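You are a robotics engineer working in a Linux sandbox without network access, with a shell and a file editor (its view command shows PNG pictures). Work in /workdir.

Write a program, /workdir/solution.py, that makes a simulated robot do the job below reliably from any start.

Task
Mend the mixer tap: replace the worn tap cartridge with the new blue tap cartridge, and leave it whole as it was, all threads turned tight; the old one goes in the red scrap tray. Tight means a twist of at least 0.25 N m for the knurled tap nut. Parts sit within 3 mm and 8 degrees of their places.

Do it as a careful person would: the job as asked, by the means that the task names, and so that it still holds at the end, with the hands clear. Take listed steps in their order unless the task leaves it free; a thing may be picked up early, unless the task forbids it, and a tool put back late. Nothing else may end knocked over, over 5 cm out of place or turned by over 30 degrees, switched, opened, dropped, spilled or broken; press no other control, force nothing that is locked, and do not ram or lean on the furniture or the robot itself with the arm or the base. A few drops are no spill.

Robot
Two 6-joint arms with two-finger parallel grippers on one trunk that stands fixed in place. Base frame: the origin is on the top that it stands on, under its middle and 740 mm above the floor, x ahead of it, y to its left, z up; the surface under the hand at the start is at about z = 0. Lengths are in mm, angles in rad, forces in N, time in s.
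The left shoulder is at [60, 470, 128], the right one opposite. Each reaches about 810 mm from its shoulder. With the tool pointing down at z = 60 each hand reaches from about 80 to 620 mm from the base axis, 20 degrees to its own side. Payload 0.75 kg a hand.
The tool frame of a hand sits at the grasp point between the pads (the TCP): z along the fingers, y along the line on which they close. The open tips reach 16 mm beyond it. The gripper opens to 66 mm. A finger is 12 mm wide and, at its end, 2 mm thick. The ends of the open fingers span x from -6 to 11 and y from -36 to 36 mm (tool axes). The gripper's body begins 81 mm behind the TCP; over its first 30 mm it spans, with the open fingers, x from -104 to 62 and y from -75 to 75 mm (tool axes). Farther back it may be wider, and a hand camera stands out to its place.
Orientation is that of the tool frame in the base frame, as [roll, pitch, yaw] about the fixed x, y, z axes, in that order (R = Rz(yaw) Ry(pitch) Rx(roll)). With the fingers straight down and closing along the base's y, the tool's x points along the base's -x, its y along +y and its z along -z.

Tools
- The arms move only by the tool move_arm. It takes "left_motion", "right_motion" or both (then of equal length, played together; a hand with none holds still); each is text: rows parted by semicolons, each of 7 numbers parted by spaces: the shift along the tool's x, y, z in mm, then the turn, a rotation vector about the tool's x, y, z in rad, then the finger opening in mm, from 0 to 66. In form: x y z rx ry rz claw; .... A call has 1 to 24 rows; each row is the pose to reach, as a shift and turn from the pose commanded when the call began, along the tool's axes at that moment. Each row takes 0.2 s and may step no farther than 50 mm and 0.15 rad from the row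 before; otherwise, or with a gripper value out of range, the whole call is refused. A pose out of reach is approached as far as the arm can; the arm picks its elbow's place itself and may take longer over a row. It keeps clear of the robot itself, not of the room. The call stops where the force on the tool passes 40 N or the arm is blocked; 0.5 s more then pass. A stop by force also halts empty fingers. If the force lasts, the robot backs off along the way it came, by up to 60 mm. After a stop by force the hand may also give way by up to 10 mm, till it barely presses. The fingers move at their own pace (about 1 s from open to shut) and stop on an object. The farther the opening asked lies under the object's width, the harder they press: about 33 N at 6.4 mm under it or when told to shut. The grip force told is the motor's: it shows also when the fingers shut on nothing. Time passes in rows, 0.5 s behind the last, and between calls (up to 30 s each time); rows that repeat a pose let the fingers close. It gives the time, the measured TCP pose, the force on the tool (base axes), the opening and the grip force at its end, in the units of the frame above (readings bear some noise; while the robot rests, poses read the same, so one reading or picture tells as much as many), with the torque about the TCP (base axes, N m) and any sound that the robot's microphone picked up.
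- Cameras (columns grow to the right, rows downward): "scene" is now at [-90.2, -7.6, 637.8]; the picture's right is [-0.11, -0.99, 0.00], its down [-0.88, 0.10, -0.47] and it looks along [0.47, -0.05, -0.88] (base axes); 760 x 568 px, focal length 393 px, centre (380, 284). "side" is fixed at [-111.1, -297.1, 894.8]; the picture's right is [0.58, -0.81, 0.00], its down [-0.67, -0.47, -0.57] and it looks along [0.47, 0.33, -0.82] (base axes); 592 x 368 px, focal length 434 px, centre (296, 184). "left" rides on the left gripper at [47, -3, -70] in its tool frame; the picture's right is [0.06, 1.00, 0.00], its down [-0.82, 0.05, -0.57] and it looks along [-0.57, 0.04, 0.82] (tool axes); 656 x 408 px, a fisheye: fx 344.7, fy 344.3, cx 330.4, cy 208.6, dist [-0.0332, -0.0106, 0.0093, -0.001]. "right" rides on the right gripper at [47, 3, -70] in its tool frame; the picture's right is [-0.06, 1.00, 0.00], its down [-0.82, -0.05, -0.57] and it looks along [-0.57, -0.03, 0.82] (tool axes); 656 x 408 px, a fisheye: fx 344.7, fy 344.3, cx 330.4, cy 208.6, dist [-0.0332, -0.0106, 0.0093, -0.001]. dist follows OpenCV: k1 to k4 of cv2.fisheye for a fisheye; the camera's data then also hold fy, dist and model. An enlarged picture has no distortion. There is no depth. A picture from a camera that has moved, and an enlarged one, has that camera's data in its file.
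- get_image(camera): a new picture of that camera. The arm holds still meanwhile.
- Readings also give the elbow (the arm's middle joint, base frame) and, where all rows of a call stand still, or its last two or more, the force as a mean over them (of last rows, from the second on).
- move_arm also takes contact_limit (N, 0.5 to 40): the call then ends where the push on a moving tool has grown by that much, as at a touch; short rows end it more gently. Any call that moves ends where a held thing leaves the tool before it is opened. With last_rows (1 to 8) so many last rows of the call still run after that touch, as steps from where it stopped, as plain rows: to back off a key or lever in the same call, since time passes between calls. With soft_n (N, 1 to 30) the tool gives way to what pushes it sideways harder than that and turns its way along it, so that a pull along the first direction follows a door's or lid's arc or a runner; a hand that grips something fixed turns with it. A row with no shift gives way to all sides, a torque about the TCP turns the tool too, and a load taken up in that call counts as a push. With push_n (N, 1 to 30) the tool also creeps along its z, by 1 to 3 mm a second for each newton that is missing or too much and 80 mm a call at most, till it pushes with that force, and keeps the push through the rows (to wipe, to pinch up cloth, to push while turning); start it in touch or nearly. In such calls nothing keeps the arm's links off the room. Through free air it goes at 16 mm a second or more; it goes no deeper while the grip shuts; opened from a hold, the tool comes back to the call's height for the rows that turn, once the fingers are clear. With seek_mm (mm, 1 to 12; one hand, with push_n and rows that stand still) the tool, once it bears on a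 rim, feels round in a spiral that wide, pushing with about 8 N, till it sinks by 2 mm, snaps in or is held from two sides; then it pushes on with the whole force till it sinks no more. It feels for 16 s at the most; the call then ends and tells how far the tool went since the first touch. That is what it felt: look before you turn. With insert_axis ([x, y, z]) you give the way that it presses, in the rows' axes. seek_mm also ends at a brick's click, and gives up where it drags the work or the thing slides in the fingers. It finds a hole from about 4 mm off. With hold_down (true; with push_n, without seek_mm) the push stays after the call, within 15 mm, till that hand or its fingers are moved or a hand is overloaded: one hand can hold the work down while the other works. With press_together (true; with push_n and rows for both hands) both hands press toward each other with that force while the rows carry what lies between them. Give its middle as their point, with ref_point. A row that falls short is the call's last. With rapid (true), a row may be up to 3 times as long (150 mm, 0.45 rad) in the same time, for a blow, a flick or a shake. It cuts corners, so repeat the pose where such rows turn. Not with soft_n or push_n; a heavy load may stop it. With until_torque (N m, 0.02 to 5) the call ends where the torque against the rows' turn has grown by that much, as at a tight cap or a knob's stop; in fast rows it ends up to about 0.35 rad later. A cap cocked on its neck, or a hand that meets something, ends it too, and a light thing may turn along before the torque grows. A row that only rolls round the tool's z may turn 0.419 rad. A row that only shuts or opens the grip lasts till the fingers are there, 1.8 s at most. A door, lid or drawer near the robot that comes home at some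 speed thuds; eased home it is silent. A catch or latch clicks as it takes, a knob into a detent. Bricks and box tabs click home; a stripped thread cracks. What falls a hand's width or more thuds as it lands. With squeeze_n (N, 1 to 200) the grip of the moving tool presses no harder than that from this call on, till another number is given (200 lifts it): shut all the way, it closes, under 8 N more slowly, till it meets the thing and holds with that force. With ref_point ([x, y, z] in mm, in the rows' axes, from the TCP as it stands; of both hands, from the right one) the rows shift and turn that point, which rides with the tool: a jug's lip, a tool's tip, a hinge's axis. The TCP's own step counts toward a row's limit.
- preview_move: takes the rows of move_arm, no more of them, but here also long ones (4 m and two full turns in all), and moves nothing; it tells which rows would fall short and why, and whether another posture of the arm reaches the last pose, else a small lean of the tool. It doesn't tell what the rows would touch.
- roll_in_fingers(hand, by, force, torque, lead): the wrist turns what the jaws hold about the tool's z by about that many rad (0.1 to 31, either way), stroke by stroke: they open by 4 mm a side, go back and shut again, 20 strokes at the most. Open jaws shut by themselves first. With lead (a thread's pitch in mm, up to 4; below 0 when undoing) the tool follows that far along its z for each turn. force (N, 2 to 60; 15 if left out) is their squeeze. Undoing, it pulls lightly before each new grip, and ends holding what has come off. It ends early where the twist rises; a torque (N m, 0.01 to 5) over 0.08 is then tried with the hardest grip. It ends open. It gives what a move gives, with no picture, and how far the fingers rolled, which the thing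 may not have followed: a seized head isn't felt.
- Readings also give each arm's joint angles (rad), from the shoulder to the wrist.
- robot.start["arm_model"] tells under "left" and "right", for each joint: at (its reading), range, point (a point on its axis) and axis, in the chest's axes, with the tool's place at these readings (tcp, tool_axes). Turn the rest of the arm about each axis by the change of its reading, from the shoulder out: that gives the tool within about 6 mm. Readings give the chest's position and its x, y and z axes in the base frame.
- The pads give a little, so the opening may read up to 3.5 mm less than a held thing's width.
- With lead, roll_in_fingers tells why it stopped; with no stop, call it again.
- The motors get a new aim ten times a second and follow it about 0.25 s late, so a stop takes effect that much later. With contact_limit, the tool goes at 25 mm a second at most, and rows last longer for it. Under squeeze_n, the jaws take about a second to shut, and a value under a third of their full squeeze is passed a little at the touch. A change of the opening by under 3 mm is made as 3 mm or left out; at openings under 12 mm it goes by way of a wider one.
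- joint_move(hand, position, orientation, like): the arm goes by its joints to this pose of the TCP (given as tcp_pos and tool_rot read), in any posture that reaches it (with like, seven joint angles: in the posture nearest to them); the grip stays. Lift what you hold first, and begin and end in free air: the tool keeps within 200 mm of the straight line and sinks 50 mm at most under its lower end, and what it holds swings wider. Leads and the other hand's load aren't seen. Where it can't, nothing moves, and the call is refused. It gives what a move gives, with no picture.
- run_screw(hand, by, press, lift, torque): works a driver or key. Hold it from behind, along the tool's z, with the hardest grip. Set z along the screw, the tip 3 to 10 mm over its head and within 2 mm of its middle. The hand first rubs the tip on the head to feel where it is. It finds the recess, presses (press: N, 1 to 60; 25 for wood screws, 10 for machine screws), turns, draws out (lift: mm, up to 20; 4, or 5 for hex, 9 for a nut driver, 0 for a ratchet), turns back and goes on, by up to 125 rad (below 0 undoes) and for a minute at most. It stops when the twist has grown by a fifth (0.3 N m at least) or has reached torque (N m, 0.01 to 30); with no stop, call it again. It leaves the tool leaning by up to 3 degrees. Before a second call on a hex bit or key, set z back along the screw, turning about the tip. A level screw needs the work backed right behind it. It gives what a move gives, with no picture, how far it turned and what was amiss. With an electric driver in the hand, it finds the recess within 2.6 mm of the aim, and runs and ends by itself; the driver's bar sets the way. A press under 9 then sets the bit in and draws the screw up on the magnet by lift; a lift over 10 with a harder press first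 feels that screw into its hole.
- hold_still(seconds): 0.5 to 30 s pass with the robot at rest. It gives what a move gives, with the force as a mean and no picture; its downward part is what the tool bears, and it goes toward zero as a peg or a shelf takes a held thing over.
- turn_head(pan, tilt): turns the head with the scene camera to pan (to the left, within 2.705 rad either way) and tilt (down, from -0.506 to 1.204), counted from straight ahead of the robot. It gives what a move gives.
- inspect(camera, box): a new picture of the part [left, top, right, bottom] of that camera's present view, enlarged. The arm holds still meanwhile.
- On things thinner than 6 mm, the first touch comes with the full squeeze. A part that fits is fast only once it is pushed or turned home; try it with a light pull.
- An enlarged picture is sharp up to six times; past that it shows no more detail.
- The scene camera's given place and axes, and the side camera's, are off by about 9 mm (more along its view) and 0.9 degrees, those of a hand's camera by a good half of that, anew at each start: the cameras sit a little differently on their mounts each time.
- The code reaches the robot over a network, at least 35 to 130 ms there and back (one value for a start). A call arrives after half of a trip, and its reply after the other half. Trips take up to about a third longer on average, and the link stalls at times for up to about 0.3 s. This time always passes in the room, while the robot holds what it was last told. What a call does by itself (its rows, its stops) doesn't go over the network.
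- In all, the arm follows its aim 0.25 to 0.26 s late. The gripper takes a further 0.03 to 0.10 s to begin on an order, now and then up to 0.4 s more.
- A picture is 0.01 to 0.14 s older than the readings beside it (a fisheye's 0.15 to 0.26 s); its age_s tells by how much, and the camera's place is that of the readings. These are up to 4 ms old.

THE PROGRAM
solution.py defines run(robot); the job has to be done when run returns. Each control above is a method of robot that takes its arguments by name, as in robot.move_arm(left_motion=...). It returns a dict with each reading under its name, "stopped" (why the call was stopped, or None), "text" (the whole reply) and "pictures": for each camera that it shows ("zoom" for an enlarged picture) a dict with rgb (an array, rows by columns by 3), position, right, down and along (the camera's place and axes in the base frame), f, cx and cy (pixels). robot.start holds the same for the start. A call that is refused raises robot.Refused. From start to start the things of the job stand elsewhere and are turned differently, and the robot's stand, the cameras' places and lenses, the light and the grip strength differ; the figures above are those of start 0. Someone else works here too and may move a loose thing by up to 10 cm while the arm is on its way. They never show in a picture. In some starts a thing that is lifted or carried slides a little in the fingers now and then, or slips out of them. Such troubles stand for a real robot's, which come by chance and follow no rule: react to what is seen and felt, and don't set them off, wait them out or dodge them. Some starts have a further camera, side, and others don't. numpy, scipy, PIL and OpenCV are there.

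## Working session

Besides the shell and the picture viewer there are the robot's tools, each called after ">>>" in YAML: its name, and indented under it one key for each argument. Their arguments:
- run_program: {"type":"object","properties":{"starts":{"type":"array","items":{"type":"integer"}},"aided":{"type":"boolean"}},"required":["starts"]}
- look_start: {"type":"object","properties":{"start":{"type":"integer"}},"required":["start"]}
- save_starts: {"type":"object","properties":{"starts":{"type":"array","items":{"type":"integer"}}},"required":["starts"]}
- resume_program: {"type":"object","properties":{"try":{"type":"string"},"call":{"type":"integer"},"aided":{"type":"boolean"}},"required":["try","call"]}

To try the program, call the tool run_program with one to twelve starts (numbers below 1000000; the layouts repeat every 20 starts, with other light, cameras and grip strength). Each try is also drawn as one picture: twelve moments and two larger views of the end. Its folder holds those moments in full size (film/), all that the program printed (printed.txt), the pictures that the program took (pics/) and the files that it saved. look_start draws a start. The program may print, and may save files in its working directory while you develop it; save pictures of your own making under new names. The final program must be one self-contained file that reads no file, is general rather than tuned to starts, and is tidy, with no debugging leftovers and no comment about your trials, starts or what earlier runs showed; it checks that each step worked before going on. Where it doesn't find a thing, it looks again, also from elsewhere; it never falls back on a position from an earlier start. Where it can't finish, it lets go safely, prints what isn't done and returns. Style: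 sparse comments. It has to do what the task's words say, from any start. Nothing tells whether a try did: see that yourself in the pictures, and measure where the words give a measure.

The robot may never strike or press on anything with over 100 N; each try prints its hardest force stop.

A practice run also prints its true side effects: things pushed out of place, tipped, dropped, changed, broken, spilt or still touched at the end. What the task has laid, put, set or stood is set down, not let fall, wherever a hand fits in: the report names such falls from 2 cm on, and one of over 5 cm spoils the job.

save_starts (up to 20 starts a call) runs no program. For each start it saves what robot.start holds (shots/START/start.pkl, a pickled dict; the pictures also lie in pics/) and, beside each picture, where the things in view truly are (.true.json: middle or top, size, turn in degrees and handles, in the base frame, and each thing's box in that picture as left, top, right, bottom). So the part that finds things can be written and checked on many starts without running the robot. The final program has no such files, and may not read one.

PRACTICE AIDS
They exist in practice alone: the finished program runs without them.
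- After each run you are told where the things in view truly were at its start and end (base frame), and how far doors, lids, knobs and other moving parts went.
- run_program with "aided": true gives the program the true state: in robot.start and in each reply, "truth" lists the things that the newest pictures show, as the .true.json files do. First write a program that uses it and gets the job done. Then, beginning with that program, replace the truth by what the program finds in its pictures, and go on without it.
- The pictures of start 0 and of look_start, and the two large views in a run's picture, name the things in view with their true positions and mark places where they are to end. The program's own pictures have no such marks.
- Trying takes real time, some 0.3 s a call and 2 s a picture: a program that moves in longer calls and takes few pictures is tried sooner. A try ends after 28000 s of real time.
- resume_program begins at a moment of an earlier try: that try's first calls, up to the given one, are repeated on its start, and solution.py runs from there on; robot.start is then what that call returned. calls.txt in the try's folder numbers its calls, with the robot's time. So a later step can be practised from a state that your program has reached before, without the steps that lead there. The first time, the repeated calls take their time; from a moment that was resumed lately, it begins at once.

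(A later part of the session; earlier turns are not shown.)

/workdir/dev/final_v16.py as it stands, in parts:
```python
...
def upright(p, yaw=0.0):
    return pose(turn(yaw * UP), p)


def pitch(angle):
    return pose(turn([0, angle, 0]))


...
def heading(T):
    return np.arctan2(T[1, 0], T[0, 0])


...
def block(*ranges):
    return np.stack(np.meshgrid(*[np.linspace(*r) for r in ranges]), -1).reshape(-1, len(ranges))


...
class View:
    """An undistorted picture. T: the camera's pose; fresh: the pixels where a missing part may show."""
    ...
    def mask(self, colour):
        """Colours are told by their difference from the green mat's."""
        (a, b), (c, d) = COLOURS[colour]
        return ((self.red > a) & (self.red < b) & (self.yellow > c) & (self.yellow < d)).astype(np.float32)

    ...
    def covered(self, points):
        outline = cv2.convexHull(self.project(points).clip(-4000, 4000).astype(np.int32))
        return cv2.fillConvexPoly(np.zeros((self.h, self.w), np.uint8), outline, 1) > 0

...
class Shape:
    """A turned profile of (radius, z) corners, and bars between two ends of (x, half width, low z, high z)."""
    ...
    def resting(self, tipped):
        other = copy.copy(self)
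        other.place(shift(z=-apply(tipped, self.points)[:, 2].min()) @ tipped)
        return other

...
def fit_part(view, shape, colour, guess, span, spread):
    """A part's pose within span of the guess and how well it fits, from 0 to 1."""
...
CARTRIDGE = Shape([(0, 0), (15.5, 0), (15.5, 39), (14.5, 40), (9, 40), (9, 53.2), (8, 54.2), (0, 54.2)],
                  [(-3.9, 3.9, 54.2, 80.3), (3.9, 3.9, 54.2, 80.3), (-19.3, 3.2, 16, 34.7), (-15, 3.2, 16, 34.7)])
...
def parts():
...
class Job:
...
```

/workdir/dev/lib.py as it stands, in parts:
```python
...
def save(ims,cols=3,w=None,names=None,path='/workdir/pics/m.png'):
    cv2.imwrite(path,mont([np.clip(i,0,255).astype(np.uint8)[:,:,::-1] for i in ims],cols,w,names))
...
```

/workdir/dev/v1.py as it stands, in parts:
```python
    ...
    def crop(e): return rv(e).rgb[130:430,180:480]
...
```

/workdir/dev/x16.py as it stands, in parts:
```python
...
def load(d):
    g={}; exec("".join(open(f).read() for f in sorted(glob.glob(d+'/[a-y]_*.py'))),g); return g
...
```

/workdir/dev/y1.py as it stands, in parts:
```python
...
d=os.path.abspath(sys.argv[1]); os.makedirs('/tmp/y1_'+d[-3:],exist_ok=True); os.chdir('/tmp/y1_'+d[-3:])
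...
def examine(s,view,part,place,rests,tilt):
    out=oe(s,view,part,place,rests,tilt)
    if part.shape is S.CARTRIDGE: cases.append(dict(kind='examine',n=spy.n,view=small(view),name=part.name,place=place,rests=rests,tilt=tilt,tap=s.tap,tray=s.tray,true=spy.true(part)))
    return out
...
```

```bash
cd /workdir && (timeout 2000 python dev/y1.py runs/048_start136 > /tmp/y1_136.out 2>&1 &) ; cat > dev/y2.py <<'E'
import sys,pickle,copy,numpy as np,importlib.util,time
sp=importlib.util.spec_from_file_location('S','/workdir/dev/final_v16.py'); S=importlib.util.module_from_spec(sp); sp.loader.exec_module(S)
show=lambda T:"[%.0f %.0f %.0f | %.0f %.0f %.0f]"%(*T[:3,3],*np.degrees([T[0,2],T[1,2],np.arctan2(T[1,0],T[0,0])]))
def view(d):
    v=S.View(dict(rgb=d['rgb'],f=d['f'],cx=d['c'][0]+.5,cy=d['c'][1]+.5,right=d['T'][:3,0],down=d['T'][:3,1],along=d['T'][:3,2],position=d['T'][:3,3])); v.fresh=d['fresh'].astype(np.float32); return v
def variants(name):
    out=[]
    for k in range(3):
        p=[q for q in S.parts() if q.name==name][0]
        if k==1: p.sides[1].lines=S.Shape(S.CARTRIDGE.profile).lines
        if k==2:
            sh=S.Shape([*S.CARTRIDGE.profile[:-1],(4.8,54.2),(4.8,80.3),(0,80.3)]); p.sides[1]=sh.resting(S.pitch(np.pi/2))
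        p.side=1; out.append(p)
    return out
class A: sightings=[1]
for c in pickle.load(open(sys.argv[1],'rb')):
    v=view(c['view']); line=f"{c['n']} {c['kind']} {c['name'][:4]} "
    if c['kind']=='examine':
        J=S.Job.__new__(S.Job); J.tap,J.tray,J.misses=c['tap'],c['tray'],[]
        if (v.mask('blue' if c['name'][0]=='b' else 'wood')*v.fresh*v.covered(c['place']+S.block((-25,25,2),(-25,25,2),(0,0,1)))).sum()<200: continue
        for k,p in enumerate(variants(c['name'])):
            if k: p.sides=p.sides[1:]
            f=J.examine(v,p,c['place'],c['rests'],c['tilt'])
            if not k: line+=f"t{c['tilt']} up {max(x[0] for x in f if x[2]==0):.2f} "; f=[x for x in f if x[2]==1]
            b=max(f,key=lambda x:x[0]); line+=f"| {b[0]:.2f} {show(b[1])} "
    else:
        a=A(); a.T=c['T']; g=S.upright(c['guess'][:3,3],S.heading(c['guess']))
        for p in variants(c['name']):
            r=c['reach']; t=0.012 if a.T[2,2]<-0.93 else 0.05
            X,q=S.fit_part(v,p.sides[1],p.colour,g,(r,r,r/3,0,0,min(.2,r/60)),(20,20,20,t,t,1)); line+=f"| {q:.2f} {show(X)} "
    print(line,c['true'],flush=True)
E
time timeout 570 python dev/y2.py /tmp/y1_355/cases.pkl
```

```text
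27 examine blue t0.02 up 0.80 | 0.18 [164 -215 0 | 0 0 -37] | 0.25 [207 -250 0 | 0 0 139] | 0.21 [170 -220 0 | 0 0 -35]  
257 examine blue t0.02 up 0.13 | 0.27 [169 -197 0 | 0 0 -147] | 0.42 [167 -199 0 | 0 0 -148] | 0.38 [168 -197 0 | 0 0 -147]  
257 examine blue t0.15 up 0.06 | 0.38 [163 -190 12 | 4 -17 -144] | 0.43 [165 -190 12 | 0 -13 -144] | 0.35 [165 -189 12 | 0 -14 -142]  
262 examine blue t0.02 up 0.15 | 0.29 [168 -197 0 | 0 0 -147] | 0.46 [166 -199 0 | 0 0 -148] | 0.38 [168 -197 0 | 0 0 -147]  
262 examine blue t0.15 up 0.05 | 0.36 [164 -189 12 | 4 -17 -144] | 0.39 [166 -189 12 | -1 -13 -144] | 0.38 [165 -189 12 | 2 -14 -143]  
269 examine blue t0.02 up 0.06 | 0.21 [137 -220 0 | 0 0 35] | 0.32 [134 -221 0 | 0 0 33] | 0.26 [134 -221 0 | 0 0 34]  
270 examine blue t0.02 up 0.13 | 0.29 [167 -198 0 | 0 0 -147] | 0.46 [166 -200 0 | 0 0 -147] | 0.37 [167 -199 0 | 0 0 -146]  
270 examine blue t0.15 up 0.06 | 0.32 [165 -190 12 | 1 -14 -142] | 0.41 [164 -190 12 | 0 -14 -142] | 0.37 [159 -188 16 | -2 -27 -133]  
271 examine blue t0.02 up 0.14 | 0.34 [167 -199 0 | 0 0 -147] | 0.40 [125 -227 0 | 0 0 34] | 0.38 [167 -199 0 | 0 0 -145]  
271 examine blue t0.15 up 0.07 | 0.34 [163 -191 10 | 2 -16 -142] | 0.42 [166 -191 11 | -0 -12 -143] | 0.37 [161 -190 12 | -3 -25 -133]  
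273 examine blue t0.02 up 0.13 | 0.34 [167 -198 0 | 0 0 -147] | 0.44 [167 -199 0 | 0 0 -148] | 0.35 [166 -199 0 | 0 0 -146]  
273 examine blue t0.15 up 0.07 | 0.31 [165 -190 12 | 1 -14 -143] | 0.41 [164 -192 12 | -0 -8 -144] | 0.34 [164 -191 12 | -1 -11 -143]  
281 examine blue t0.02 up 0.12 | 0.36 [170 -195 0 | 0 0 -148] | 0.37 [170 -196 0 | 0 0 -148] | 0.33 [170 -195 0 | 0 0 -147]  
281 examine blue t0.15 up 0.11 | 0.35 [167 -187 12 | 4 -18 -144] | 0.41 [166 -189 12 | -2 -14 -143] | 0.36 [167 -188 12 | 1 -12 -144]  
282 examine blue t0.02 up 0.14 | 0.33 [170 -195 0 | 0 0 -147] | 0.44 [168 -197 0 | 0 0 -148] | 0.34 [170 -195 0 | 0 0 -147]  
282 examine blue t0.15 up 0.10 | 0.37 [167 -187 12 | 3 -19 -143] | 0.43 [168 -188 11 | -1 -14 -144] | 0.35 [168 -187 12 | -2 -14 -142]  
286 examine blue t0.02 up 0.15 | 0.34 [170 -195 0 | 0 0 -148] | 0.43 [170 -196 0 | 0 0 -148] | 0.38 [171 -196 0 | 0 0 -148]  
286 examine blue t0.15 up 0.06 | 0.33 [166 -186 12 | 4 -18 -144] | 0.37 [161 -194 10 | 7 -3 -150] | 0.29 [162 -186 17 | -1 -26 -138]  
291 examine blue t0.04 up 0.26 | 0.48 [162 -198 0 | 0 0 -153] | 0.70 [162 -199 0 | 0 0 -154] | 0.62 [162 -199 0 | 0 0 -153]  
291 examine blue t0.15 up 0.28 | 0.38 [168 -192 12 | -4 -14 -152] | 0.58 [168 -192 12 | -6 -15 -152] | 0.51 [168 -191 12 | -6 -15 -151]  
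300 table blue | 0.47 [163 -201 3 | 0 1 -154] | 0.59 [163 -202 4 | 0 0 -155] | 0.62 [163 -201 4 | 0 0 -155]  
305 table blue | 0.40 [165 -201 3 | -1 -1 -154] | 0.46 [165 -201 3 | -1 -1 -154] | 0.50 [163 -202 1 | 1 0 -155]  
310 table blue | 0.38 [163 -201 2 | 1 0 -154] | 0.42 [163 -201 2 | 1 0 -155] | 0.42 [163 -201 2 | 1 0 -155]  
333 examine blue t0.02 up 0.12 | 0.41 [340 -557 0 | 0 0 -1] | 0.66 [341 -558 0 | 0 0 -1] | 0.63 [341 -558 0 | 0 0 -1]  
338 examine blue t0.02 up 0.12 | 0.42 [341 -557 0 | 0 0 -1] | 0.65 [341 -558 0 | 0 0 -1] | 0.62 [341 -558 0 | 0 0 -1]  
345 examine blue t0.02 up 0.08 | 0.33 [336 -554 0 | 0 0 -1] | 0.57 [336 -554 0 | 0 0 -1] | 0.31 [374 -553 0 | 0 0 -180]  
350 examine blue t0.02 up 0.07 | 0.34 [337 -555 0 | 0 0 -1] | 0.54 [336 -554 0 | 0 0 -1] | 0.30 [335 -554 0 | 0 0 3]  
358 examine blue t0.02 up 0.14 | 0.51 [343 -557 0 | 0 0 -0] | 0.71 [343 -558 0 | 0 0 -1] | 0.67 [343 -557 0 | 0 0 -1]  
366 table blue | 0.59 [326 -560 0 | -1 9 0] | 0.83 [326 -557 0 | -1 0 -0] | 0.68 [325 -557 -0 | -1 0 -0]  
370 table blue | 0.59 [326 -557 1 | -1 -3 0] | 0.79 [325 -558 1 | -0 -0 -0] | 0.73 [325 -558 1 | -0 0 -0]  
380 table blue | 0.55 [327 -559 1 | -0 3 0] | 0.78 [327 -559 1 | 0 0 -0] | 0.78 [327 -559 1 | -0 0 -0]  
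391 examine blue t0.02 up 0.10 | 0.37 [341 -557 0 | 0 0 -1] | 0.64 [341 -558 0 | 0 0 -1] | 0.60 [341 -558 0 | 0 0 -1]  
396 examine blue t0.02 up 0.12 | 0.37 [341 -557 0 | 0 0 -1] | 0.66 [341 -558 0 | 0 0 -1] | 0.62 [341 -558 0 | 0 0 -1]  
403 examine blue t0.02 up 0.08 | 0.34 [336 -554 0 | 0 0 -1] | 0.59 [336 -554 0 | 0 0 -1] | 0.30 [375 -554 0 | 0 0 -180]  
408 examine blue t0.02 up 0.07 | 0.35 [336 -554 0 | 0 0 -1] | 0.57 [336 -554 0 | 0 0 -1] | 0.31 [335 -554 0 | 0 0 2]  
414 examine blue t0.02 up 0.14 | 0.48 [343 -557 0 | 0 0 -1] | 0.71 [343 -557 0 | 0 0 -1] | 0.63 [343 -557 0 | 0 0 -1]  
419 examine blue t0.02 up 0.15 | 0.48 [343 -557 0 | 0 0 -1] | 0.71 [343 -557 0 | 0 0 -1] | 0.65 [343 -557 0 | 0 0 -1]  
422 examine blue t0.04 up 0.21 | 0.51 [331 -554 0 | 0 0 1] | 0.87 [331 -554 0 | 0 0 -5] | 0.64 [331 -555 0 | 0 0 2]  
428 examine blue t0.04 up -0.01 | 0.25 [308 -536 0 | 0 0 -34] | 0.33 [323 -577 0 | 0 0 42] | 0.25 [323 -577 0 | 0 0 43]  
442 table blue | 0.61 [327 -556 2 | -1 -7 0] | 0.79 [326 -559 1 | -1 -0 1] | 0.66 [327 -558 1 | -1 -0 -0]  
447 table blue | 0.59 [327 -559 2 | -1 4 0] | 0.86 [327 -558 2 | -1 -0 1] | 0.65 [327 -558 2 | -1 -0 1]  
452 table blue | 0.68 [327 -557 3 | 0 -2 1] | 0.89 [327 -558 3 | 0 0 1] | 0.67 [327 -558 3 | 0 0 1]  
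474 examine blue t0.02 up 0.74 | 0.34 [293 -604 0 | 0 0 -55] | 0.43 [293 -603 0 | 0 0 -56] | 0.43 [293 -603 0 | 0 0 -56]  
real	4m32.136s
user	4m28.115s
sys	0m0.490s
```

```bash
for i in $(seq 55); do [ -s /tmp/y1_136.out ] && ! pgrep -f y1.py >/dev/null && break; sleep 10; done; cat /tmp/y1_136.out; tail -n 1 /tmp/y1_136/log.txt | cut -c1-100; tail -n 1 /workdir/runs/048_start136/log.txt | cut -c1-100
```

```text
The tap is mended and the worn cartridge is in the tray.
188
  #1048 t=2145.4 r 16 [ -21.71 -360.47  -71.58   -0.01    0.01    0.01   66.  ]  p=[279.3, -410.8, 2
  #1048 t=2145.4 r 16 [ -21.71 -360.47  -71.58   -0.01    0.01    0.01   66.  ]  p=[279.3, -410.8, 2
```

```bash
cd /workdir && (timeout 3000 python dev/y2.py /tmp/y1_136/cases.pkl > /tmp/y2_136.out 2>&1 &); grep -n "^[A-Z]\|^!\|grasp\|spot \|  down\|on table.*cartridge" runs/048_start136/log.txt | cut -c1-200 | head -90; sleep 500; cat /tmp/y2_136.out | cut -c1-220
```

```text
38:TAKE OFF lever
59:   spot [108.0 -144.0 0.0 | 0.0 0.0 0.8] 102.0282536672318
69:   down [107.8 -144.2 -0.3 | 0.4 -0.0 0.8] TRUE c=71 -142 8 foot=-10 yaw=0 tilt=8
72:TAKE OFF dome
94:   spot [180.0 -204.0 0.0 | 0.0 0.0 0.8] 102.55376588360329
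104:   down [180.6 -203.2 -0.3 | -0.2 -0.0 1.2] TRUE c=179 -202 31 foot=0 yaw=1 tilt=0
107:TAKE OFF ring
127:   spot [104.0 -208.0 0.0 | 0.0 0.0 0.8] 166.12846315579503
137:   down [104.0 -207.8 -1.1 | 0.0 -0.2 0.6] TRUE c=102 -206 5 foot=0 yaw=0 tilt=0
140:TAKE OFF nut
180:! DROP nut [0.3 -0.7 187.8 | -0.6 -1.2 -179.4] 0.0
182:! RECOVER nut the nut slipped out of the fingers [0.3 -0.7 185.4 | -0.6 -1.4 -179.7]
217:   spot [304.0 -356.0 0.0 | 0.0 0.0 0.8] 198.5987467071095
227:   down [304.8 -355.7 0.2 | 0.0 -0.0 0.8] TRUE c=304 -356 14 foot=0 yaw=-80 tilt=1
230:SCRAP worn cartridge
250:   spot [128.0 60.0 0.0 | 0.0 0.0 0.8] 341.89816399312986
251:! DROP worn cartridge [-33.0 32.9 226.8 | 0.3 -0.0 179.9] 0.06
253:! RECOVER worn cartridge the worn cartridge slipped out of the fingers [-34.8 33.6 233.7 | -2.2 0.5 -179.9]
288:   grasp left [51.5 -0.0 -48.5 | 57.3 0.0 -180.0] 1 1 17.0
291:   on table worn cartridge [179.1 4.6 -5.2 | 0.2 -1.5 -173.1] 0.42 TRUE c=131 1 15 foot=-3 yaw=9 tilt=90
297:   on table worn cartridge [169.2 7.7 -0.6 | -0.5 -0.5 -170.8] 0.39 TRUE c=131 1 15 foot=-3 yaw=9 tilt=90
362:   grasp left [102.7 0.0 -40.8 | -54.7 0.0 180.0] 1 1 17.0
367:   on table worn cartridge [164.2 9.6 -2.6 | -0.9 -0.2 -171.7] 0.48 TRUE c=131 1 15 foot=-3 yaw=9 tilt=90
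374:   on table worn cartridge [164.5 8.5 1.3 | -2.2 -0.6 -171.6] 0.52 TRUE c=131 1 15 foot=-3 yaw=9 tilt=90
440:! RECOVER worn cartridge the worn cartridge is out of reach [24.5 -359.1 296.4 | -0.4 0.7 179.4]
508:! RECOVER worn cartridge the worn cartridge is out of reach [24.9 -358.5 297.3 | -0.4 0.7 179.5]
575:! RECOVER worn cartridge the worn cartridge is out of reach [23.2 -358.9 296.8 | -0.4 0.9 179.5]
643:! RECOVER worn cartridge the worn cartridge is out of reach [25.5 -358.2 297.5 | -0.4 0.7 179.6]
713:   grasp left [47.5 -0.0 -48.5 | 57.3 0.0 -180.0] 1 1 17.0
717:   on table worn cartridge [171.3 6.8 -5.8 | -0.7 -0.3 -169.9] 0.43 TRUE c=132 -1 15 foot=-5 yaw=9 tilt=90
728:   on table worn cartridge [172.7 6.7 -3.3 | 0.1 -0.3 -174.7] 0.45 TRUE c=132 1 15 foot=-4 yaw=3 tilt=90
793:   grasp left [102.7 0.0 -40.8 | -54.7 0.0 180.0] 1 1 17.0
798:   on table worn cartridge [172.2 7.5 3.7 | 1.5 -0.0 -177.4] 0.45 TRUE c=133 2 15 foot=-4 yaw=3 tilt=90
803:   on table worn cartridge [168.0 5.9 1.7 | 1.6 -0.0 -178.3] 0.4 TRUE c=133 2 15 foot=-4 yaw=3 tilt=90
809:   on table worn cartridge [166.6 4.2 3.7 | 1.2 -0.1 -177.6] 0.38 TRUE c=133 2 15 foot=-4 yaw=3 tilt=90
817:   spot [264.0 120.0 0.0 | 0.0 0.0 45.8] 102.02005207555256
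828:   down [264.6 120.4 4.7 | -0.5 0.1 45.1] TRUE c=297 151 15 foot=-2 yaw=147 tilt=92
855:   grasp left [-8.4 0.0 -40.9 | -39.9 0.0 0.0] 1 0 46.0
859:   on table worn cartridge [254.4 133.4 -8.9 | -9.7 4.4 45.7] 0.63 TRUE c=291 155 15 foot=-7 yaw=-133 tilt=90
866:   on table worn cartridge [256.8 127.1 -5.1 | -20.6 16.6 45.6] 0.66 TRUE c=291 155 15 foot=-7 yaw=-133 tilt=90
929:   grasp left [-31.4 -0.0 -17.3 | 39.9 0.0 -0.0] 1 0 46.0
933:   on table worn cartridge [252.2 138.1 -7.8 | -3.1 -2.0 43.0] 0.6 TRUE c=291 155 14 foot=-8 yaw=-135 tilt=90
939:   on table worn cartridge [252.8 134.1 -5.8 | -3.1 -1.7 43.7] 0.63 TRUE c=291 155 14 foot=-8 yaw=-135 tilt=90
949:   on table worn cartridge [251.2 132.3 -2.9 | 0.2 -3.6 42.7] 0.69 TRUE c=291 155 14 foot=-8 yaw=-135 tilt=90
957:   spot [168.0 100.0 0.0 | 0.0 0.0 -44.2] 102.0392879465329
971:   down [168.6 98.1 8.1 | 0.2 0.1 -44.5] TRUE c=186 106 41 foot=-1 yaw=-172 tilt=3
986:   grasp left [0.0 0.0 0.0 | 0.0 0.0 0.0] 0 0 30
991:   on table worn cartridge [182.2 109.0 5.0 | -1.8 -0.7 -172.2] 0.71 TRUE c=185 107 40 foot=0 yaw=-172 tilt=0
997:   on table worn cartridge [180.8 107.2 4.0 | -2.0 -0.1 -172.3] 0.77 TRUE c=185 107 40 foot=0 yaw=-172 tilt=0
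1003:   on table worn cartridge [179.3 106.4 4.3 | -1.8 -0.1 -172.5] 0.78 TRUE c=185 107 40 foot=0 yaw=-172 tilt=0
1023:   down [207.7 291.4 7.7 | 0.3 0.2 0.9] TRUE c=211 288 45 foot=4 yaw=2 tilt=3
1027:   on table worn cartridge [209.1 292.5 7.4 | -2.6 -0.4 1.9] 0.78 TRUE c=208 287 44 foot=4 yaw=3 tilt=0
1029:PUT ON blue cartridge
1032:   grasp right [0.0 0.0 0.0 | 0.0 0.0 0.0] 0 0 30
1036:   on table blue cartridge [109.4 -285.0 1.4 | 0.3 -1.0 9.2] 0.81 TRUE c=109 -288 40 foot=0 yaw=9 tilt=0
1044:   on table blue cartridge [111.2 -288.4 -0.6 | -0.2 -0.1 9.4] 0.76 TRUE c=109 -288 40 foot=0 yaw=9 tilt=0
1050:   on table blue cartridge [112.0 -288.8 -0.6 | -0.5 0.0 9.2] 0.76 TRUE c=109 -288 40 foot=0 yaw=9 tilt=0
1090:PUT ON nut
1093:   grasp right [0.0 0.0 0.0 | 0.0 0.0 0.0] 0 0 65.0
1145:! stuck [0.4 1.1 6.5 | -0.2 -1.3 -0.0]
1212:PUT ON ring
1215:   grasp right [0.0 0.0 0.0 | 0.0 0.0 0.0] 0 0 45.0
1233:! DROP ring [-146.4 -157.5 36.1 | 0.7 -0.4 179.7] -0.0
1235:! RECOVER ring the ring slipped out of the fingers [-148.1 -161.3 29.5 | 0.2 -1.5 179.8]
1250:   grasp right [0.0 0.0 0.0 | 0.0 0.0 0.0] 0 0 45.0
1301:! stuck [0.7 0.8 7.4 | -0.5 -0.3 -0.2]
1332:PUT ON dome
1335:   grasp right [0.0 0.0 0.0 | 0.0 0.0 0.0] 0 0 66
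1390:PUT ON lever
1393:   grasp right [0.0 0.0 0.0 | -0.0 0.0 0.0] 0 0 46.0
29 examine blue t0.02 up 0.82 | 0.16 [92 -303 0 | 0 0 34] | 0.24 [97 -271 0 | 0 0 -49] | 0.20 [103 -278 0 | 0 0 -49]  TRUE c=109 -288 40 foot=0 yaw=9 tilt=0
210 examine worn t0.02 up 0.22 | 0.49 [169 8 0 | 0 0 -170] | 0.64 [169 7 0 | 0 0 -170] | 0.52 [169 7 0 | 0 0 -171]  TRUE c=131 1 15 foot=-3 yaw=9 tilt=90
213 examine worn t0.02 up 0.10 | 0.11 [398 -41 0 | 0 0 -131] | 0.00 [356 -72 0 | 0 0 49] | 0.14 [367 -95 0 | 0 0 72]  TRUE c=131 1 15 foot=-3 yaw=9 tilt=90
218 examine worn t0.02 up 0.18 | 0.47 [173 7 0 | 0 0 -170] | 0.64 [173 7 0 | 0 0 -170] | 0.60 [173 7 0 | 0 0 -170]  TRUE c=131 1 15 foot=-3 yaw=9 tilt=90
228 table worn | 0.40 [178 4 -3 | 0 -0 -173] | 0.41 [179 4 -4 | -0 -0 -175] | 0.42 [180 5 -7 | -0 -0 -173]  TRUE c=131 1 15 foot=-3 yaw=9 tilt=90
233 table worn | 0.41 [169 7 -0 | -0 -0 -171] | 0.44 [168 7 0 | 1 0 -171] | 0.38 [168 7 -1 | 1 0 -172]  TRUE c=131 1 15 foot=-3 yaw=9 tilt=90
242 examine worn t0.02 up 0.19 | 0.50 [169 8 0 | 0 0 -170] | 0.64 [169 7 0 | 0 0 -170] | 0.54 [169 7 0 | 0 0 -170]  TRUE c=131 1 15 foot=-3 yaw=9 tilt=90
250 examine worn t0.02 up 0.18 | 0.51 [173 7 0 | 0 0 -170] | 0.65 [173 7 0 | 0 0 -170] | 0.53 [174 7 0 | 0 0 -170]  TRUE c=131 1 15 foot=-3 yaw=9 tilt=90
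258 examine worn t0.02 up 0.21 | 0.53 [166 10 0 | 0 0 -170] | 0.64 [166 10 0 | 0 0 -170] | 0.50 [166 10 0 | 0 0 -171]  TRUE c=131 1 15 foot=-3 yaw=9 tilt=90
261 examine worn t0.02 up 0.00 | 0.00 [76 -128 0 | 0 0 -85] | 0.00 [102 -125 0 | 0 0 -89] | 0.00 [104 -125 0 | 0 0 -88]  TRUE c=131 1 15 foot=-3 yaw=9 tilt=90
265 examine worn t0.04 up -0.01 | 0.47 [168 10 0 | 0 0 -172] | 0.39 [167 8 0 | 0 0 -170] | 0.54 [169 8 0 | 0 0 -172]  TRUE c=131 1 15 foot=-3 yaw=9 tilt=90
268 examine worn t0.04 up 0.31 | 0.49 [170 7 0 | 0 0 -172] | 0.56 [169 6 0 | 0 0 -172] | 0.59 [170 6 0 | 0 0 -173]  TRUE c=131 1 15 foot=-3 yaw=9 tilt=90
268 examine worn t0.04 up -0.01 | 0.13 [161 -113 0 | 0 0 85] | 0.33 [187 -131 18 | 0 0 89] | 0.25 [187 -131 18 | 0 0 90]  TRUE c=131 1 15 foot=-3 yaw=9 tilt=90
268 examine worn t0.15 up 0.15 | 0.17 [195 -125 16 | -24 -8 93] | 0.40 [187 -127 11 | -12 -4 92] | 0.22 [196 -125 16 | -25 -10 95]  TRUE c=131 1 15 foot=-3 yaw=9 tilt=90
271 examine worn t0.04 up 0.19 | 0.56 [179 7 0 | 0 0 -171] | 0.58 [178 7 0 | 0 0 -171] | 0.64 [179 7 0 | 0 0 -170]  TRUE c=131 1 15 foot=-3 yaw=9 tilt=90
280 table worn | 0.48 [164 10 -3 | -1 -0 -172] | 0.56 [164 10 -3 | -1 -0 -172] | 0.55 [164 10 -3 | -1 -0 -172]  TRUE c=131 1 15 foot=-3 yaw=9 tilt=90
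286 table worn | 0.44 [164 8 0 | -1 -0 -172] | 0.56 [164 8 1 | -2 -0 -172] | 0.54 [164 8 0 | -2 -0 -172]  TRUE c=131 1 15 foot=-3 yaw=9 tilt=90
297 examine worn t0.02 up 0.22 | 0.44 [170 6 0 | 0 0 -170] | 0.66 [170 5 0 | 0 0 -170] | 0.67 [170 5 0 | 0 0 -170]  TRUE c=132 -1 15 foot=-5 yaw=9 tilt=90
305 examine worn t0.02 up 0.18 | 0.42 [174 5 0 | 0 0 -170] | 0.54 [174 5 0 | 0 0 -169] | 0.61 [174 5 0 | 0 0 -170]  TRUE c=132 -1 15 foot=-5 yaw=9 tilt=90
309 examine worn t0.02 up 0.00 | 0.00 [107 -127 0 | 0 0 -85] | 0.00 [108 -127 0 | 0 0 -89] | 0.00 [108 -128 0 | 0 0 -91]  TRUE c=132 -1 15 foot=-5 yaw=9 tilt=90
313 examine worn t0.02 up 0.20 | 0.45 [167 9 0 | 0 0 -170] | 0.65 [167 8 0 | 0 0 -170] | 0.67 [167 8 0 | 0 0 -170]  TRUE c=132 -1 15 foot=-5 yaw=9 tilt=90
316 examine worn t0.02 up 0.00 | 0.00 [76 -128 0 | 0 0 -86] | 0.00 [101 -125 0 | 0 0 -89] | 0.00 [72 -126 0 | 0 0 -88]  TRUE c=132 -1 15 foot=-5 yaw=9 tilt=90
320 examine worn t0.04 up -0.01 | 0.43 [169 9 0 | 0 0 -172] | 0.49 [167 5 0 | 0 0 -171] | 0.49 [169 6 0 | 0 0 -173]  TRUE c=132 -1 15 foot=-5 yaw=9 tilt=90
320 examine worn t0.04 up -0.01 | 0.40 [169 8 0 | 0 0 -172] | -0.01 [157 -15 0 | 0 0 -177] | 0.48 [169 6 0 | 0 0 -172]  TRUE c=132 -1 15 foot=-5 yaw=9 tilt=90
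323 examine worn t0.04 up 0.29 | 0.50 [171 6 0 | 0 0 -171] | 0.58 [171 5 0 | 0 0 -172] | 0.57 [172 6 0 | 0 0 -172]  TRUE c=132 -1 15 foot=-5 yaw=9 tilt=90
323 examine worn t0.04 up -0.01 | 0.22 [180 -132 18 | 0 0 89] | 0.35 [187 -132 18 | 0 0 88] | 0.28 [187 -131 18 | 0 0 88]  TRUE c=132 -1 15 foot=-5 yaw=9 tilt=90
323 examine worn t0.15 up -0.05 | 0.15 [196 -125 16 | -26 -10 95] | 0.30 [196 -131 16 | -24 2 89] | 0.21 [196 -125 16 | -26 -10 94]  TRUE c=132 -1 15 foot=-5 yaw=9 tilt=90
326 examine worn t0.04 up 0.21 | 0.58 [179 5 0 | 0 0 -171] | 0.60 [178 4 0 | 0 0 -171] | 0.70 [179 4 0 | 0 0 -171]  TRUE c=132 -1 15 foot=-5 yaw=9 tilt=90
339 examine worn t0.02 up 0.20 | 0.44 [170 6 0 | 0 0 -169] | 0.65 [170 5 0 | 0 0 -170] | 0.67 [170 5 0 | 0 0 -170]  TRUE c=132 -1 15 foot=-5 yaw=9 tilt=90
347 examine worn t0.02 up 0.19 | 0.40 [174 5 0 | 0 0 -170] | 0.55 [174 5 0 | 0 0 -170] | 0.60 [174 5 0 | 0 0 -170]  TRUE c=132 -1 15 foot=-5 yaw=9 tilt=90
351 examine worn t0.02 up 0.00 | 0.00 [107 -126 0 | 0 0 -85] | 0.00 [108 -127 0 | 0 0 -89] | 0.00 [108 -125 0 | 0 0 -90]  TRUE c=132 -1 15 foot=-5 yaw=9 tilt=90
355 examine worn t0.02 up 0.20 | 0.43 [166 9 0 | 0 0 -170] | 0.63 [167 8 0 | 0 0 -170] | 0.63 [167 8 0 | 0 0 -170]  TRUE c=132 -1 15 foot=-5 yaw=9 tilt=90
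358 examine worn t0.02 up 0.00 | 0.00 [87 -125 0 | 0 0 -91] | 0.00 [101 -125 0 | 0 0 -89] | 0.00 [71 -126 0 | 0 0 -86]  TRUE c=132 -1 15 foot=-5 yaw=9 tilt=90
362 examine worn t0.04 up -0.01 | 0.45 [170 9 0 | 0 0 -173] | 0.39 [169 6 0 | 0 0 -170] | 0.51 [170 6 0 | 0 0 -173]  TRUE c=132 -1 15 foot=-5 yaw=9 tilt=90
362 examine worn t0.04 up -0.01 | 0.43 [169 9 0 | 0 0 -172] | -0.01 [132 -10 0 | 0 0 -165] | 0.52 [170 6 0 | 0 0 -173]  TRUE c=132 -1 15 foot=-5 yaw=9 tilt=90
365 examine worn t0.04 up 0.25 | 0.49 [171 6 0 | 0 0 -171] | 0.53 [171 5 0 | 0 0 -171] | 0.53 [171 5 0 | 0 0 -172]  TRUE c=132 -1 15 foot=-5 yaw=9 tilt=90
368 examine worn t0.04 up 0.19 | 0.56 [179 5 0 | 0 0 -171] | 0.62 [178 5 0 | 0 0 -171] | 0.64 [179 5 0 | 0 0 -171]  TRUE c=132 -1 15 foot=-5 yaw=9 tilt=90
384 examine worn t0.02 up 0.19 | 0.46 [170 6 0 | 0 0 -170] | 0.63 [170 5 0 | 0 0 -170] | 0.66 [170 5 0 | 0 0 -170]  TRUE c=132 -1 15 foot=-5 yaw=9 tilt=90
392 examine worn t0.02 up 0.18 | 0.46 [174 5 0 | 0 0 -170] | 0.62 [174 5 0 | 0 0 -170] | 0.65 [174 5 0 | 0 0 -170]  TRUE c=132 -1 15 foot=-5 yaw=9 tilt=90
396 examine worn t0.02 up 0.00 | 0.00 [106 -121 0 | 0 0 -85] | 0.00 [108 -126 0 | 0 0 -89] | 0.00 [108 -131 0 | 0 0 -89]  TRUE c=132 -1 15 foot=-5 yaw=9 tilt=90
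400 examine worn t0.02 up 0.21 | 0.46 [167 9 0 | 0 0 -170] | 0.64 [167 8 0 | 0 0 -170] | 0.49 [167 8 0 | 0 0 -170]  TRUE c=132 -1 15 foot=-5 yaw=9 tilt=90
403 examine worn t0.02 up 0.00 | 0.00 [75 -128 0 | 0 0 -86] | 0.00 [102 -125 0 | 0 0 -89] | 0.00 [83 -127 0 | 0 0 -90]  TRUE c=132 -1 15 foot=-5 yaw=9 tilt=90
404 examine worn t0.02 up 0.00 | 0.14 [361 -70 0 | 0 0 50] | 0.19 [364 -69 0 | 0 0 50] | 0.00 [382 -63 0 | 0 0 77]  TRUE c=132 -1 15 foot=-5 yaw=9 tilt=90
407 examine worn t0.04 up -0.01 | 0.46 [169 9 0 | 0 0 -172] | 0.50 [168 6 0 | 0 0 -171] | 0.52 [170 6 0 | 0 0 -172]  TRUE c=132 -1 15 foot=-5 yaw=9 tilt=90
407 examine worn t0.04 up -0.01 | 0.41 [169 8 0 | 0 0 -172] | -0.01 [131 -10 0 | 0 0 -165] | 0.50 [170 6 0 | 0 0 -172]  TRUE c=132 -1 15 foot=-5 yaw=9 tilt=90
410 examine worn t0.04 up 0.27 | 0.47 [172 7 0 | 0 0 -171] | 0.54 [171 5 0 | 0 0 -172] | 0.54 [172 6 0 | 0 0 -172]  TRUE c=132 -1 15 foot=-5 yaw=9 tilt=90
413 examine worn t0.04 up 0.19 | 0.58 [180 4 0 | 0 0 -171] | 0.59 [179 4 0 | 0 0 -171] | 0.70 [180 4 0 | 0 0 -171]  TRUE c=132 -1 15 foot=-5 yaw=9 tilt=90
429 examine worn t0.02 up 0.19 | 0.48 [170 6 0 | 0 0 -170] | 0.66 [170 5 0 | 0 0 -170] | 0.68 [170 5 0 | 0 0 -170]  TRUE c=132 -1 15 foot=-5 yaw=9 tilt=90
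437 examine worn t0.02 up 0.17 | 0.40 [174 5 0 | 0 0 -169] | 0.57 [174 5 0 | 0 0 -170] | 0.61 [174 5 0 | 0 0 -170]  TRUE c=132 -1 15 foot=-5 yaw=9 tilt=90
441 examine worn t0.02 up 0.00 | 0.00 [107 -126 0 | 0 0 -85] | 0.00 [108 -125 0 | 0 0 -89] | 0.00 [108 -125 0 | 0 0 -90]  TRUE c=132 -1 15 foot=-5 yaw=9 tilt=90
445 examine worn t0.02 up 0.23 | 0.46 [167 9 0 | 0 0 -170] | 0.51 [167 8 0 | 0 0 -170] | 0.64 [167 8 0 | 0 0 -170]  TRUE c=132 -1 15 foot=-5 yaw=9 tilt=90
448 examine worn t0.02 up 0.00 | 0.00 [75 -128 0 | 0 0 -86] | 0.00 [102 -125 0 | 0 0 -89] | 0.00 [102 -125 0 | 0 0 -89]  TRUE c=132 -1 15 foot=-5 yaw=9 tilt=90
449 examine worn t0.02 up 0.00 | 0.18 [381 -64 0 | 0 0 72] | 0.00 [385 -62 0 | 0 0 81] | 0.19 [366 -67 0 | 0 0 49]  TRUE c=132 -1 15 foot=-5 yaw=9 tilt=90
452 examine worn t0.04 up -0.01 | 0.45 [170 9 0 | 0 0 -172] | 0.44 [169 6 0 | 0 0 -172] | 0.54 [170 7 0 | 0 0 -173]  TRUE c=132 -1 15 foot=-5 yaw=9 tilt=90
452 examine worn t0.04 up -0.01 | 0.46 [170 9 0 | 0 0 -172] | -0.01 [159 -14 0 | 0 0 -177] | 0.54 [170 7 0 | 0 0 -173]  TRUE c=132 -1 15 foot=-5 yaw=9 tilt=90
455 examine worn t0.04 up 0.27 | 0.49 [171 5 0 | 0 0 -171] | 0.52 [170 4 0 | 0 0 -172] | 0.50 [172 5 0 | 0 0 -173]  TRUE c=132 -1 15 foot=-5 yaw=9 tilt=90
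458 examine worn t0.04 up 0.22 | 0.57 [179 5 0 | 0 0 -171] | 0.59 [178 5 0 | 0 0 -172] | 0.66 [179 5 0 | 0 0 -170]  TRUE c=132 -1 15 foot=-5 yaw=9 tilt=90
474 examine worn t0.02 up 0.21 | 0.45 [170 6 0 | 0 0 -170] | 0.62 [170 5 0 | 0 0 -170] | 0.65 [170 5 0 | 0 0 -170]  TRUE c=132 -1 15 foot=-5 yaw=9 tilt=90
482 examine worn t0.02 up 0.17 | 0.42 [174 5 0 | 0 0 -169] | 0.57 [174 5 0 | 0 0 -170] | 0.62 [174 5 0 | 0 0 -170]  TRUE c=132 -1 15 foot=-5 yaw=9 tilt=90
485 examine worn t0.02 up 0.00 | 0.00 [108 -127 0 | 0 0 -89] | 0.00 [108 -128 0 | 0 0 -90] | 0.00 [108 -127 0 | 0 0 -90]  TRUE c=132 -1 15 foot=-5 yaw=9 tilt=90
486 examine worn t0.02 up 0.14 | 0.13 [365 -29 0 | 0 0 -75] | 0.26 [419 -61 0 | 0 0 -132] | 0.16 [367 -121 0 | 0 0 53]  TRUE c=132 -1 15 foot=-5 yaw=9 tilt=90
490 examine worn t0.02 up 0.20 | 0.46 [166 7 0 | 0 0 -171] | 0.64 [167 8 0 | 0 0 -170] | 0.64 [167 8 0 | 0 0 -170]  TRUE c=132 -1 15 foot=-5 yaw=9 tilt=90
493 examine worn t0.02 up 0.00 | 0.00 [77 -128 0 | 0 0 -86] | 0.00 [102 -125 0 | 0 0 -90] | 0.00 [101 -125 0 | 0 0 -89]  TRUE c=132 -1 15 foot=-5 yaw=9 tilt=90
497 examine worn t0.04 up -0.01 | 0.43 [169 10 0 | 0 0 -172] | 0.48 [168 7 0 | 0 0 -171] | 0.55 [169 7 0 | 0 0 -173]  TRUE c=132 -1 15 foot=-5 yaw=9 tilt=90
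497 examine worn t0.04 up -0.01 | 0.43 [169 9 0 | 0 0 -172] | -0.01 [158 -14 0 | 0 0 -177] | 0.55 [169 7 0 | 0 0 -173]  TRUE c=132 -1 15 foot=-5 yaw=9 tilt=90
500 examine worn t0.04 up 0.27 | 0.46 [170 6 0 | 0 0 -171] | 0.51 [170 5 0 | 0 0 -172] | 0.52 [171 5 0 | 0 0 -172]  TRUE c=132 -1 15 foot=-5 yaw=9 tilt=90
503 examine worn t0.04 up 0.21 | 0.60 [179 6 0 | 0 0 -171] | 0.64 [179 4 0 | 0 0 -171] | 0.68 [180 4 0 | 0 0 -171]  TRUE c=132 -1 15 foot=-5 yaw=9 tilt=90
514 table worn | 0.43 [171 7 -6 | -1 -0 -170] | 0.53 [172 7 -6 | -1 -0 -171] | 0.54 [171 7 -9 | 1 0 -171]  TRUE c=132 -1 15 foot=-5 yaw=9 tilt=90
524 table worn | 0.46 [170 6 -1 | 1 -0 -175] | 0.55 [172 6 -2 | 0 0 -175] | 0.49 [172 6 -2 | 0 0 -176]  TRUE c=132 1 15 foot=-4 yaw=3 tilt=90
535 examine worn t0.02 up 0.19 | 0.49 [172 5 0 | 0 0 -176] | 0.67 [172 5 0 | 0 0 -176] | 0.57 [172 5 0 | 0 0 -176]  TRUE c=133 2 15 foot=-4 yaw=3 tilt=90
543 examine worn t0.02 up 0.22 | 0.54 [176 4 0 | 0 0 -176] | 0.68 [176 4 0 | 0 0 -176] | 0.66 [176 4 0 | 0 0 -176]  TRUE c=133 2 15 foot=-4 yaw=3 tilt=90
551 examine worn t0.02 up 0.19 | 0.51 [169 8 0 | 0 0 -176] | 0.65 [169 7 0 | 0 0 -176] | 0.53 [169 7 0 | 0 0 -176]  TRUE c=133 2 15 foot=-4 yaw=3 tilt=90
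554 examine worn t0.02 up 0.00 | 0.00 [75 -128 0 | 0 0 -86] | 0.00 [102 -125 0 | 0 0 -89] | 0.00 [74 -126 0 | 0 0 -89]  TRUE c=133 2 15 foot=-4 yaw=3 tilt=90
555 examine worn t0.02 up 0.00 | 0.18 [364 -67 0 | 0 0 49] | 0.00 [385 -62 0 | 0 0 80] | 0.20 [381 -65 0 | 0 0 72]  TRUE c=133 2 15 foot=-4 yaw=3 tilt=90
558 examine worn t0.04 up 0.13 | 0.37 [171 7 0 | 0 0 -177] | 0.26 [157 3 0 | 0 0 177] | 0.49 [170 6 0 | 0 0 -177]  TRUE c=133 2 15 foot=-4 yaw=3 tilt=90
561 examine worn t0.04 up 0.27 | 0.47 [171 5 0 | 0 0 -178] | 0.50 [171 4 0 | 0 0 -177] | 0.57 [172 4 0 | 0 0 -178]  TRUE c=133 2 15 foot=-4 yaw=3 tilt=90
564 examine worn t0.04 up -0.01 | 0.61 [181 4 0 | 0 0 -176] | 0.64 [181 4 0 | 0 0 -176] | 0.73 [181 4 0 | 0 0 -175]  TRUE c=133 2 15 foot=-4 yaw=3 tilt=90
573 table worn | 0.45 [172 8 4 | 1 -0 -177] | 0.48 [172 7 3 | 2 0 -178] | 0.41 [172 7 3 | 2 0 -178]  TRUE c=133 2 15 foot=-4 yaw=3 tilt=90
577 table worn | 0.44 [170 6 3 | -1 -0 -178] | 0.61 [170 6 3 | -1 -0 -178] | 0.58 [170 6 3 | -1 -0 -178]  TRUE c=133 2 15 foot=-4 yaw=3 tilt=90
582 table worn | 0.45 [166 3 4 | -1 0 -179] | 0.55 [166 3 3 | -0 -0 -179] | 0.57 [167 4 4 | -1 -0 -178]  TRUE c=133 2 15 foot=-4 yaw=3 tilt=90
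604 examine worn t0.02 up 0.15 | 0.49 [263 126 0 | 0 0 47] | 0.55 [262 125 0 | 0 0 48] | 0.58 [262 125 0 | 0 0 48]  TRUE c=291 155 15 foot=-7 yaw=-133 tilt=90
605 examine worn t0.02 up 0.10 | 0.15 [353 -90 0 | 0 0 47] | 0.00 [364 -64 0 | 0 0 50] | 0.00 [388 -28 0 | 0 0 -108]  TRUE c=291 155 15 foot=-7 yaw=-133 tilt=90
612 examine worn t0.02 up 0.14 | 0.47 [266 124 0 | 0 0 48] | 0.62 [267 124 0 | 0 0 49] | 0.67 [268 125 0 | 0 0 47]  TRUE c=291 155 15 foot=-7 yaw=-133 tilt=90
620 table worn | 0.63 [254 133 -9 | -10 4 46] | 0.88 [252 135 -9 | -3 -2 46] | 0.77 [252 135 -9 | -3 -2 46]  TRUE c=291 155 15 foot=-7 yaw=-133 tilt=90
626 table worn | 0.58 [254 131 -7 | -8 4 46] | 0.81 [252 132 -7 | -2 -2 46] | 0.80 [252 132 -7 | -2 -2 45]  TRUE c=291 155 15 foot=-7 yaw=-133 tilt=90
637 examine worn t0.02 up 0.16 | 0.43 [261 125 0 | 0 0 46] | 0.61 [261 125 0 | 0 0 47] | 0.61 [261 125 0 | 0 0 46]  TRUE c=291 155 14 foot=-8 yaw=-135 tilt=90
638 examine worn t0.02 up 0.00 | 0.00 [134 192 0 | 0 0 2] | 0.00 [144 221 4 | 0 0 -3] | 0.00 [142 222 4 | 0 0 -5]  TRUE c=291 155 14 foot=-8 yaw=-135 tilt=90
```

```bash
cd /workdir && pkill -f y2.py; python - <<'E'
from PIL import Image, ImageDraw
import glob
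d='runs/054_start349/pics/'
ns=[179,206,223,229,242,258,263,268,275,278,420,426,427,428,436,441,446,449]
W,H,C=390,300,4
S=Image.new('RGB',(W*C,H*5))
for i,n in enumerate(ns):
    f=glob.glob(f'{d}{n:03d}_*.png')[0]; im=Image.open(f).convert('RGB')
    if 'scene' in f: im=im.crop((330,150,560,330)).resize((W,H))
    im.thumbnail((W,H)); ImageDraw.Draw(im).text((3,3),str(n),fill='yellow'); S.paste(im,(W*(i%C),H*(i//C)))
S.save('/tmp/s.png')
E
ls runs/054_start349/film; sed -n '185,250p' runs/054_start349/calls.txt | tr '\n' ';' | cut -c1-1500
```

```text
00_0s.png
01_24s.png
02_46s.png
03_75s.png
04_107s.png
05_142s.png
06_218s.png
07_298s.png
08_393s.png
09_461s.png
10_509s.png
11_573s.png
185 231.2 s move_arm;186 232.8 s move_arm;187 234.4 s move_arm;188 235.8 s move_arm;189 237.7 s move_arm;190 243.0 s move_arm;191 243.1 s preview_move;192 243.2 s preview_move;193 247.2 s move_arm;194 248.0 s move_arm;195 248.0 s inspect;196 250.4 s move_arm;197 251.2 s move_arm;198 252.0 s move_arm;199 252.8 s move_arm;200 252.9 s inspect;201 254.1 s move_arm;202 254.9 s move_arm;203 255.7 s move_arm;204 256.5 s move_arm;205 256.6 s inspect;206 258.1 s move_arm;207 259.9 s move_arm;208 260.0 s inspect;209 263.4 s move_arm;210 263.5 s inspect;211 264.5 s move_arm;212 264.5 s inspect;213 265.5 s move_arm;214 266.2 s move_arm;215 267.0 s move_arm;216 267.8 s move_arm;217 269.4 s move_arm;218 271.0 s move_arm;219 272.3 s move_arm;220 274.3 s move_arm;221 274.4 s inspect;222 277.4 s move_arm;223 277.7 s preview_move;224 277.8 s preview_move;225 282.0 s move_arm;226 284.4 s move_arm;227 284.4 s inspect;228 286.4 s move_arm;229 287.2 s move_arm;230 288.0 s move_arm;231 288.8 s move_arm;232 288.8 s inspect;233 290.1 s move_arm;234 290.9 s move_arm;235 291.6 s move_arm;236 292.4 s move_arm;237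 292.5 s inspect;238 293.4 s move_arm;239 294.2 s move_arm;240 295.0 s move_arm;241 296.4 s move_arm;242 298.2 s move_arm;243 298.2 s inspect;244 302.6 s move_arm;245 305.4 s move_arm;246 305.5 s inspect;247 306.5 s move_arm;248 307.3 s move_arm;249 308.1 s move_arm;250 308.9 s move_arm;
```

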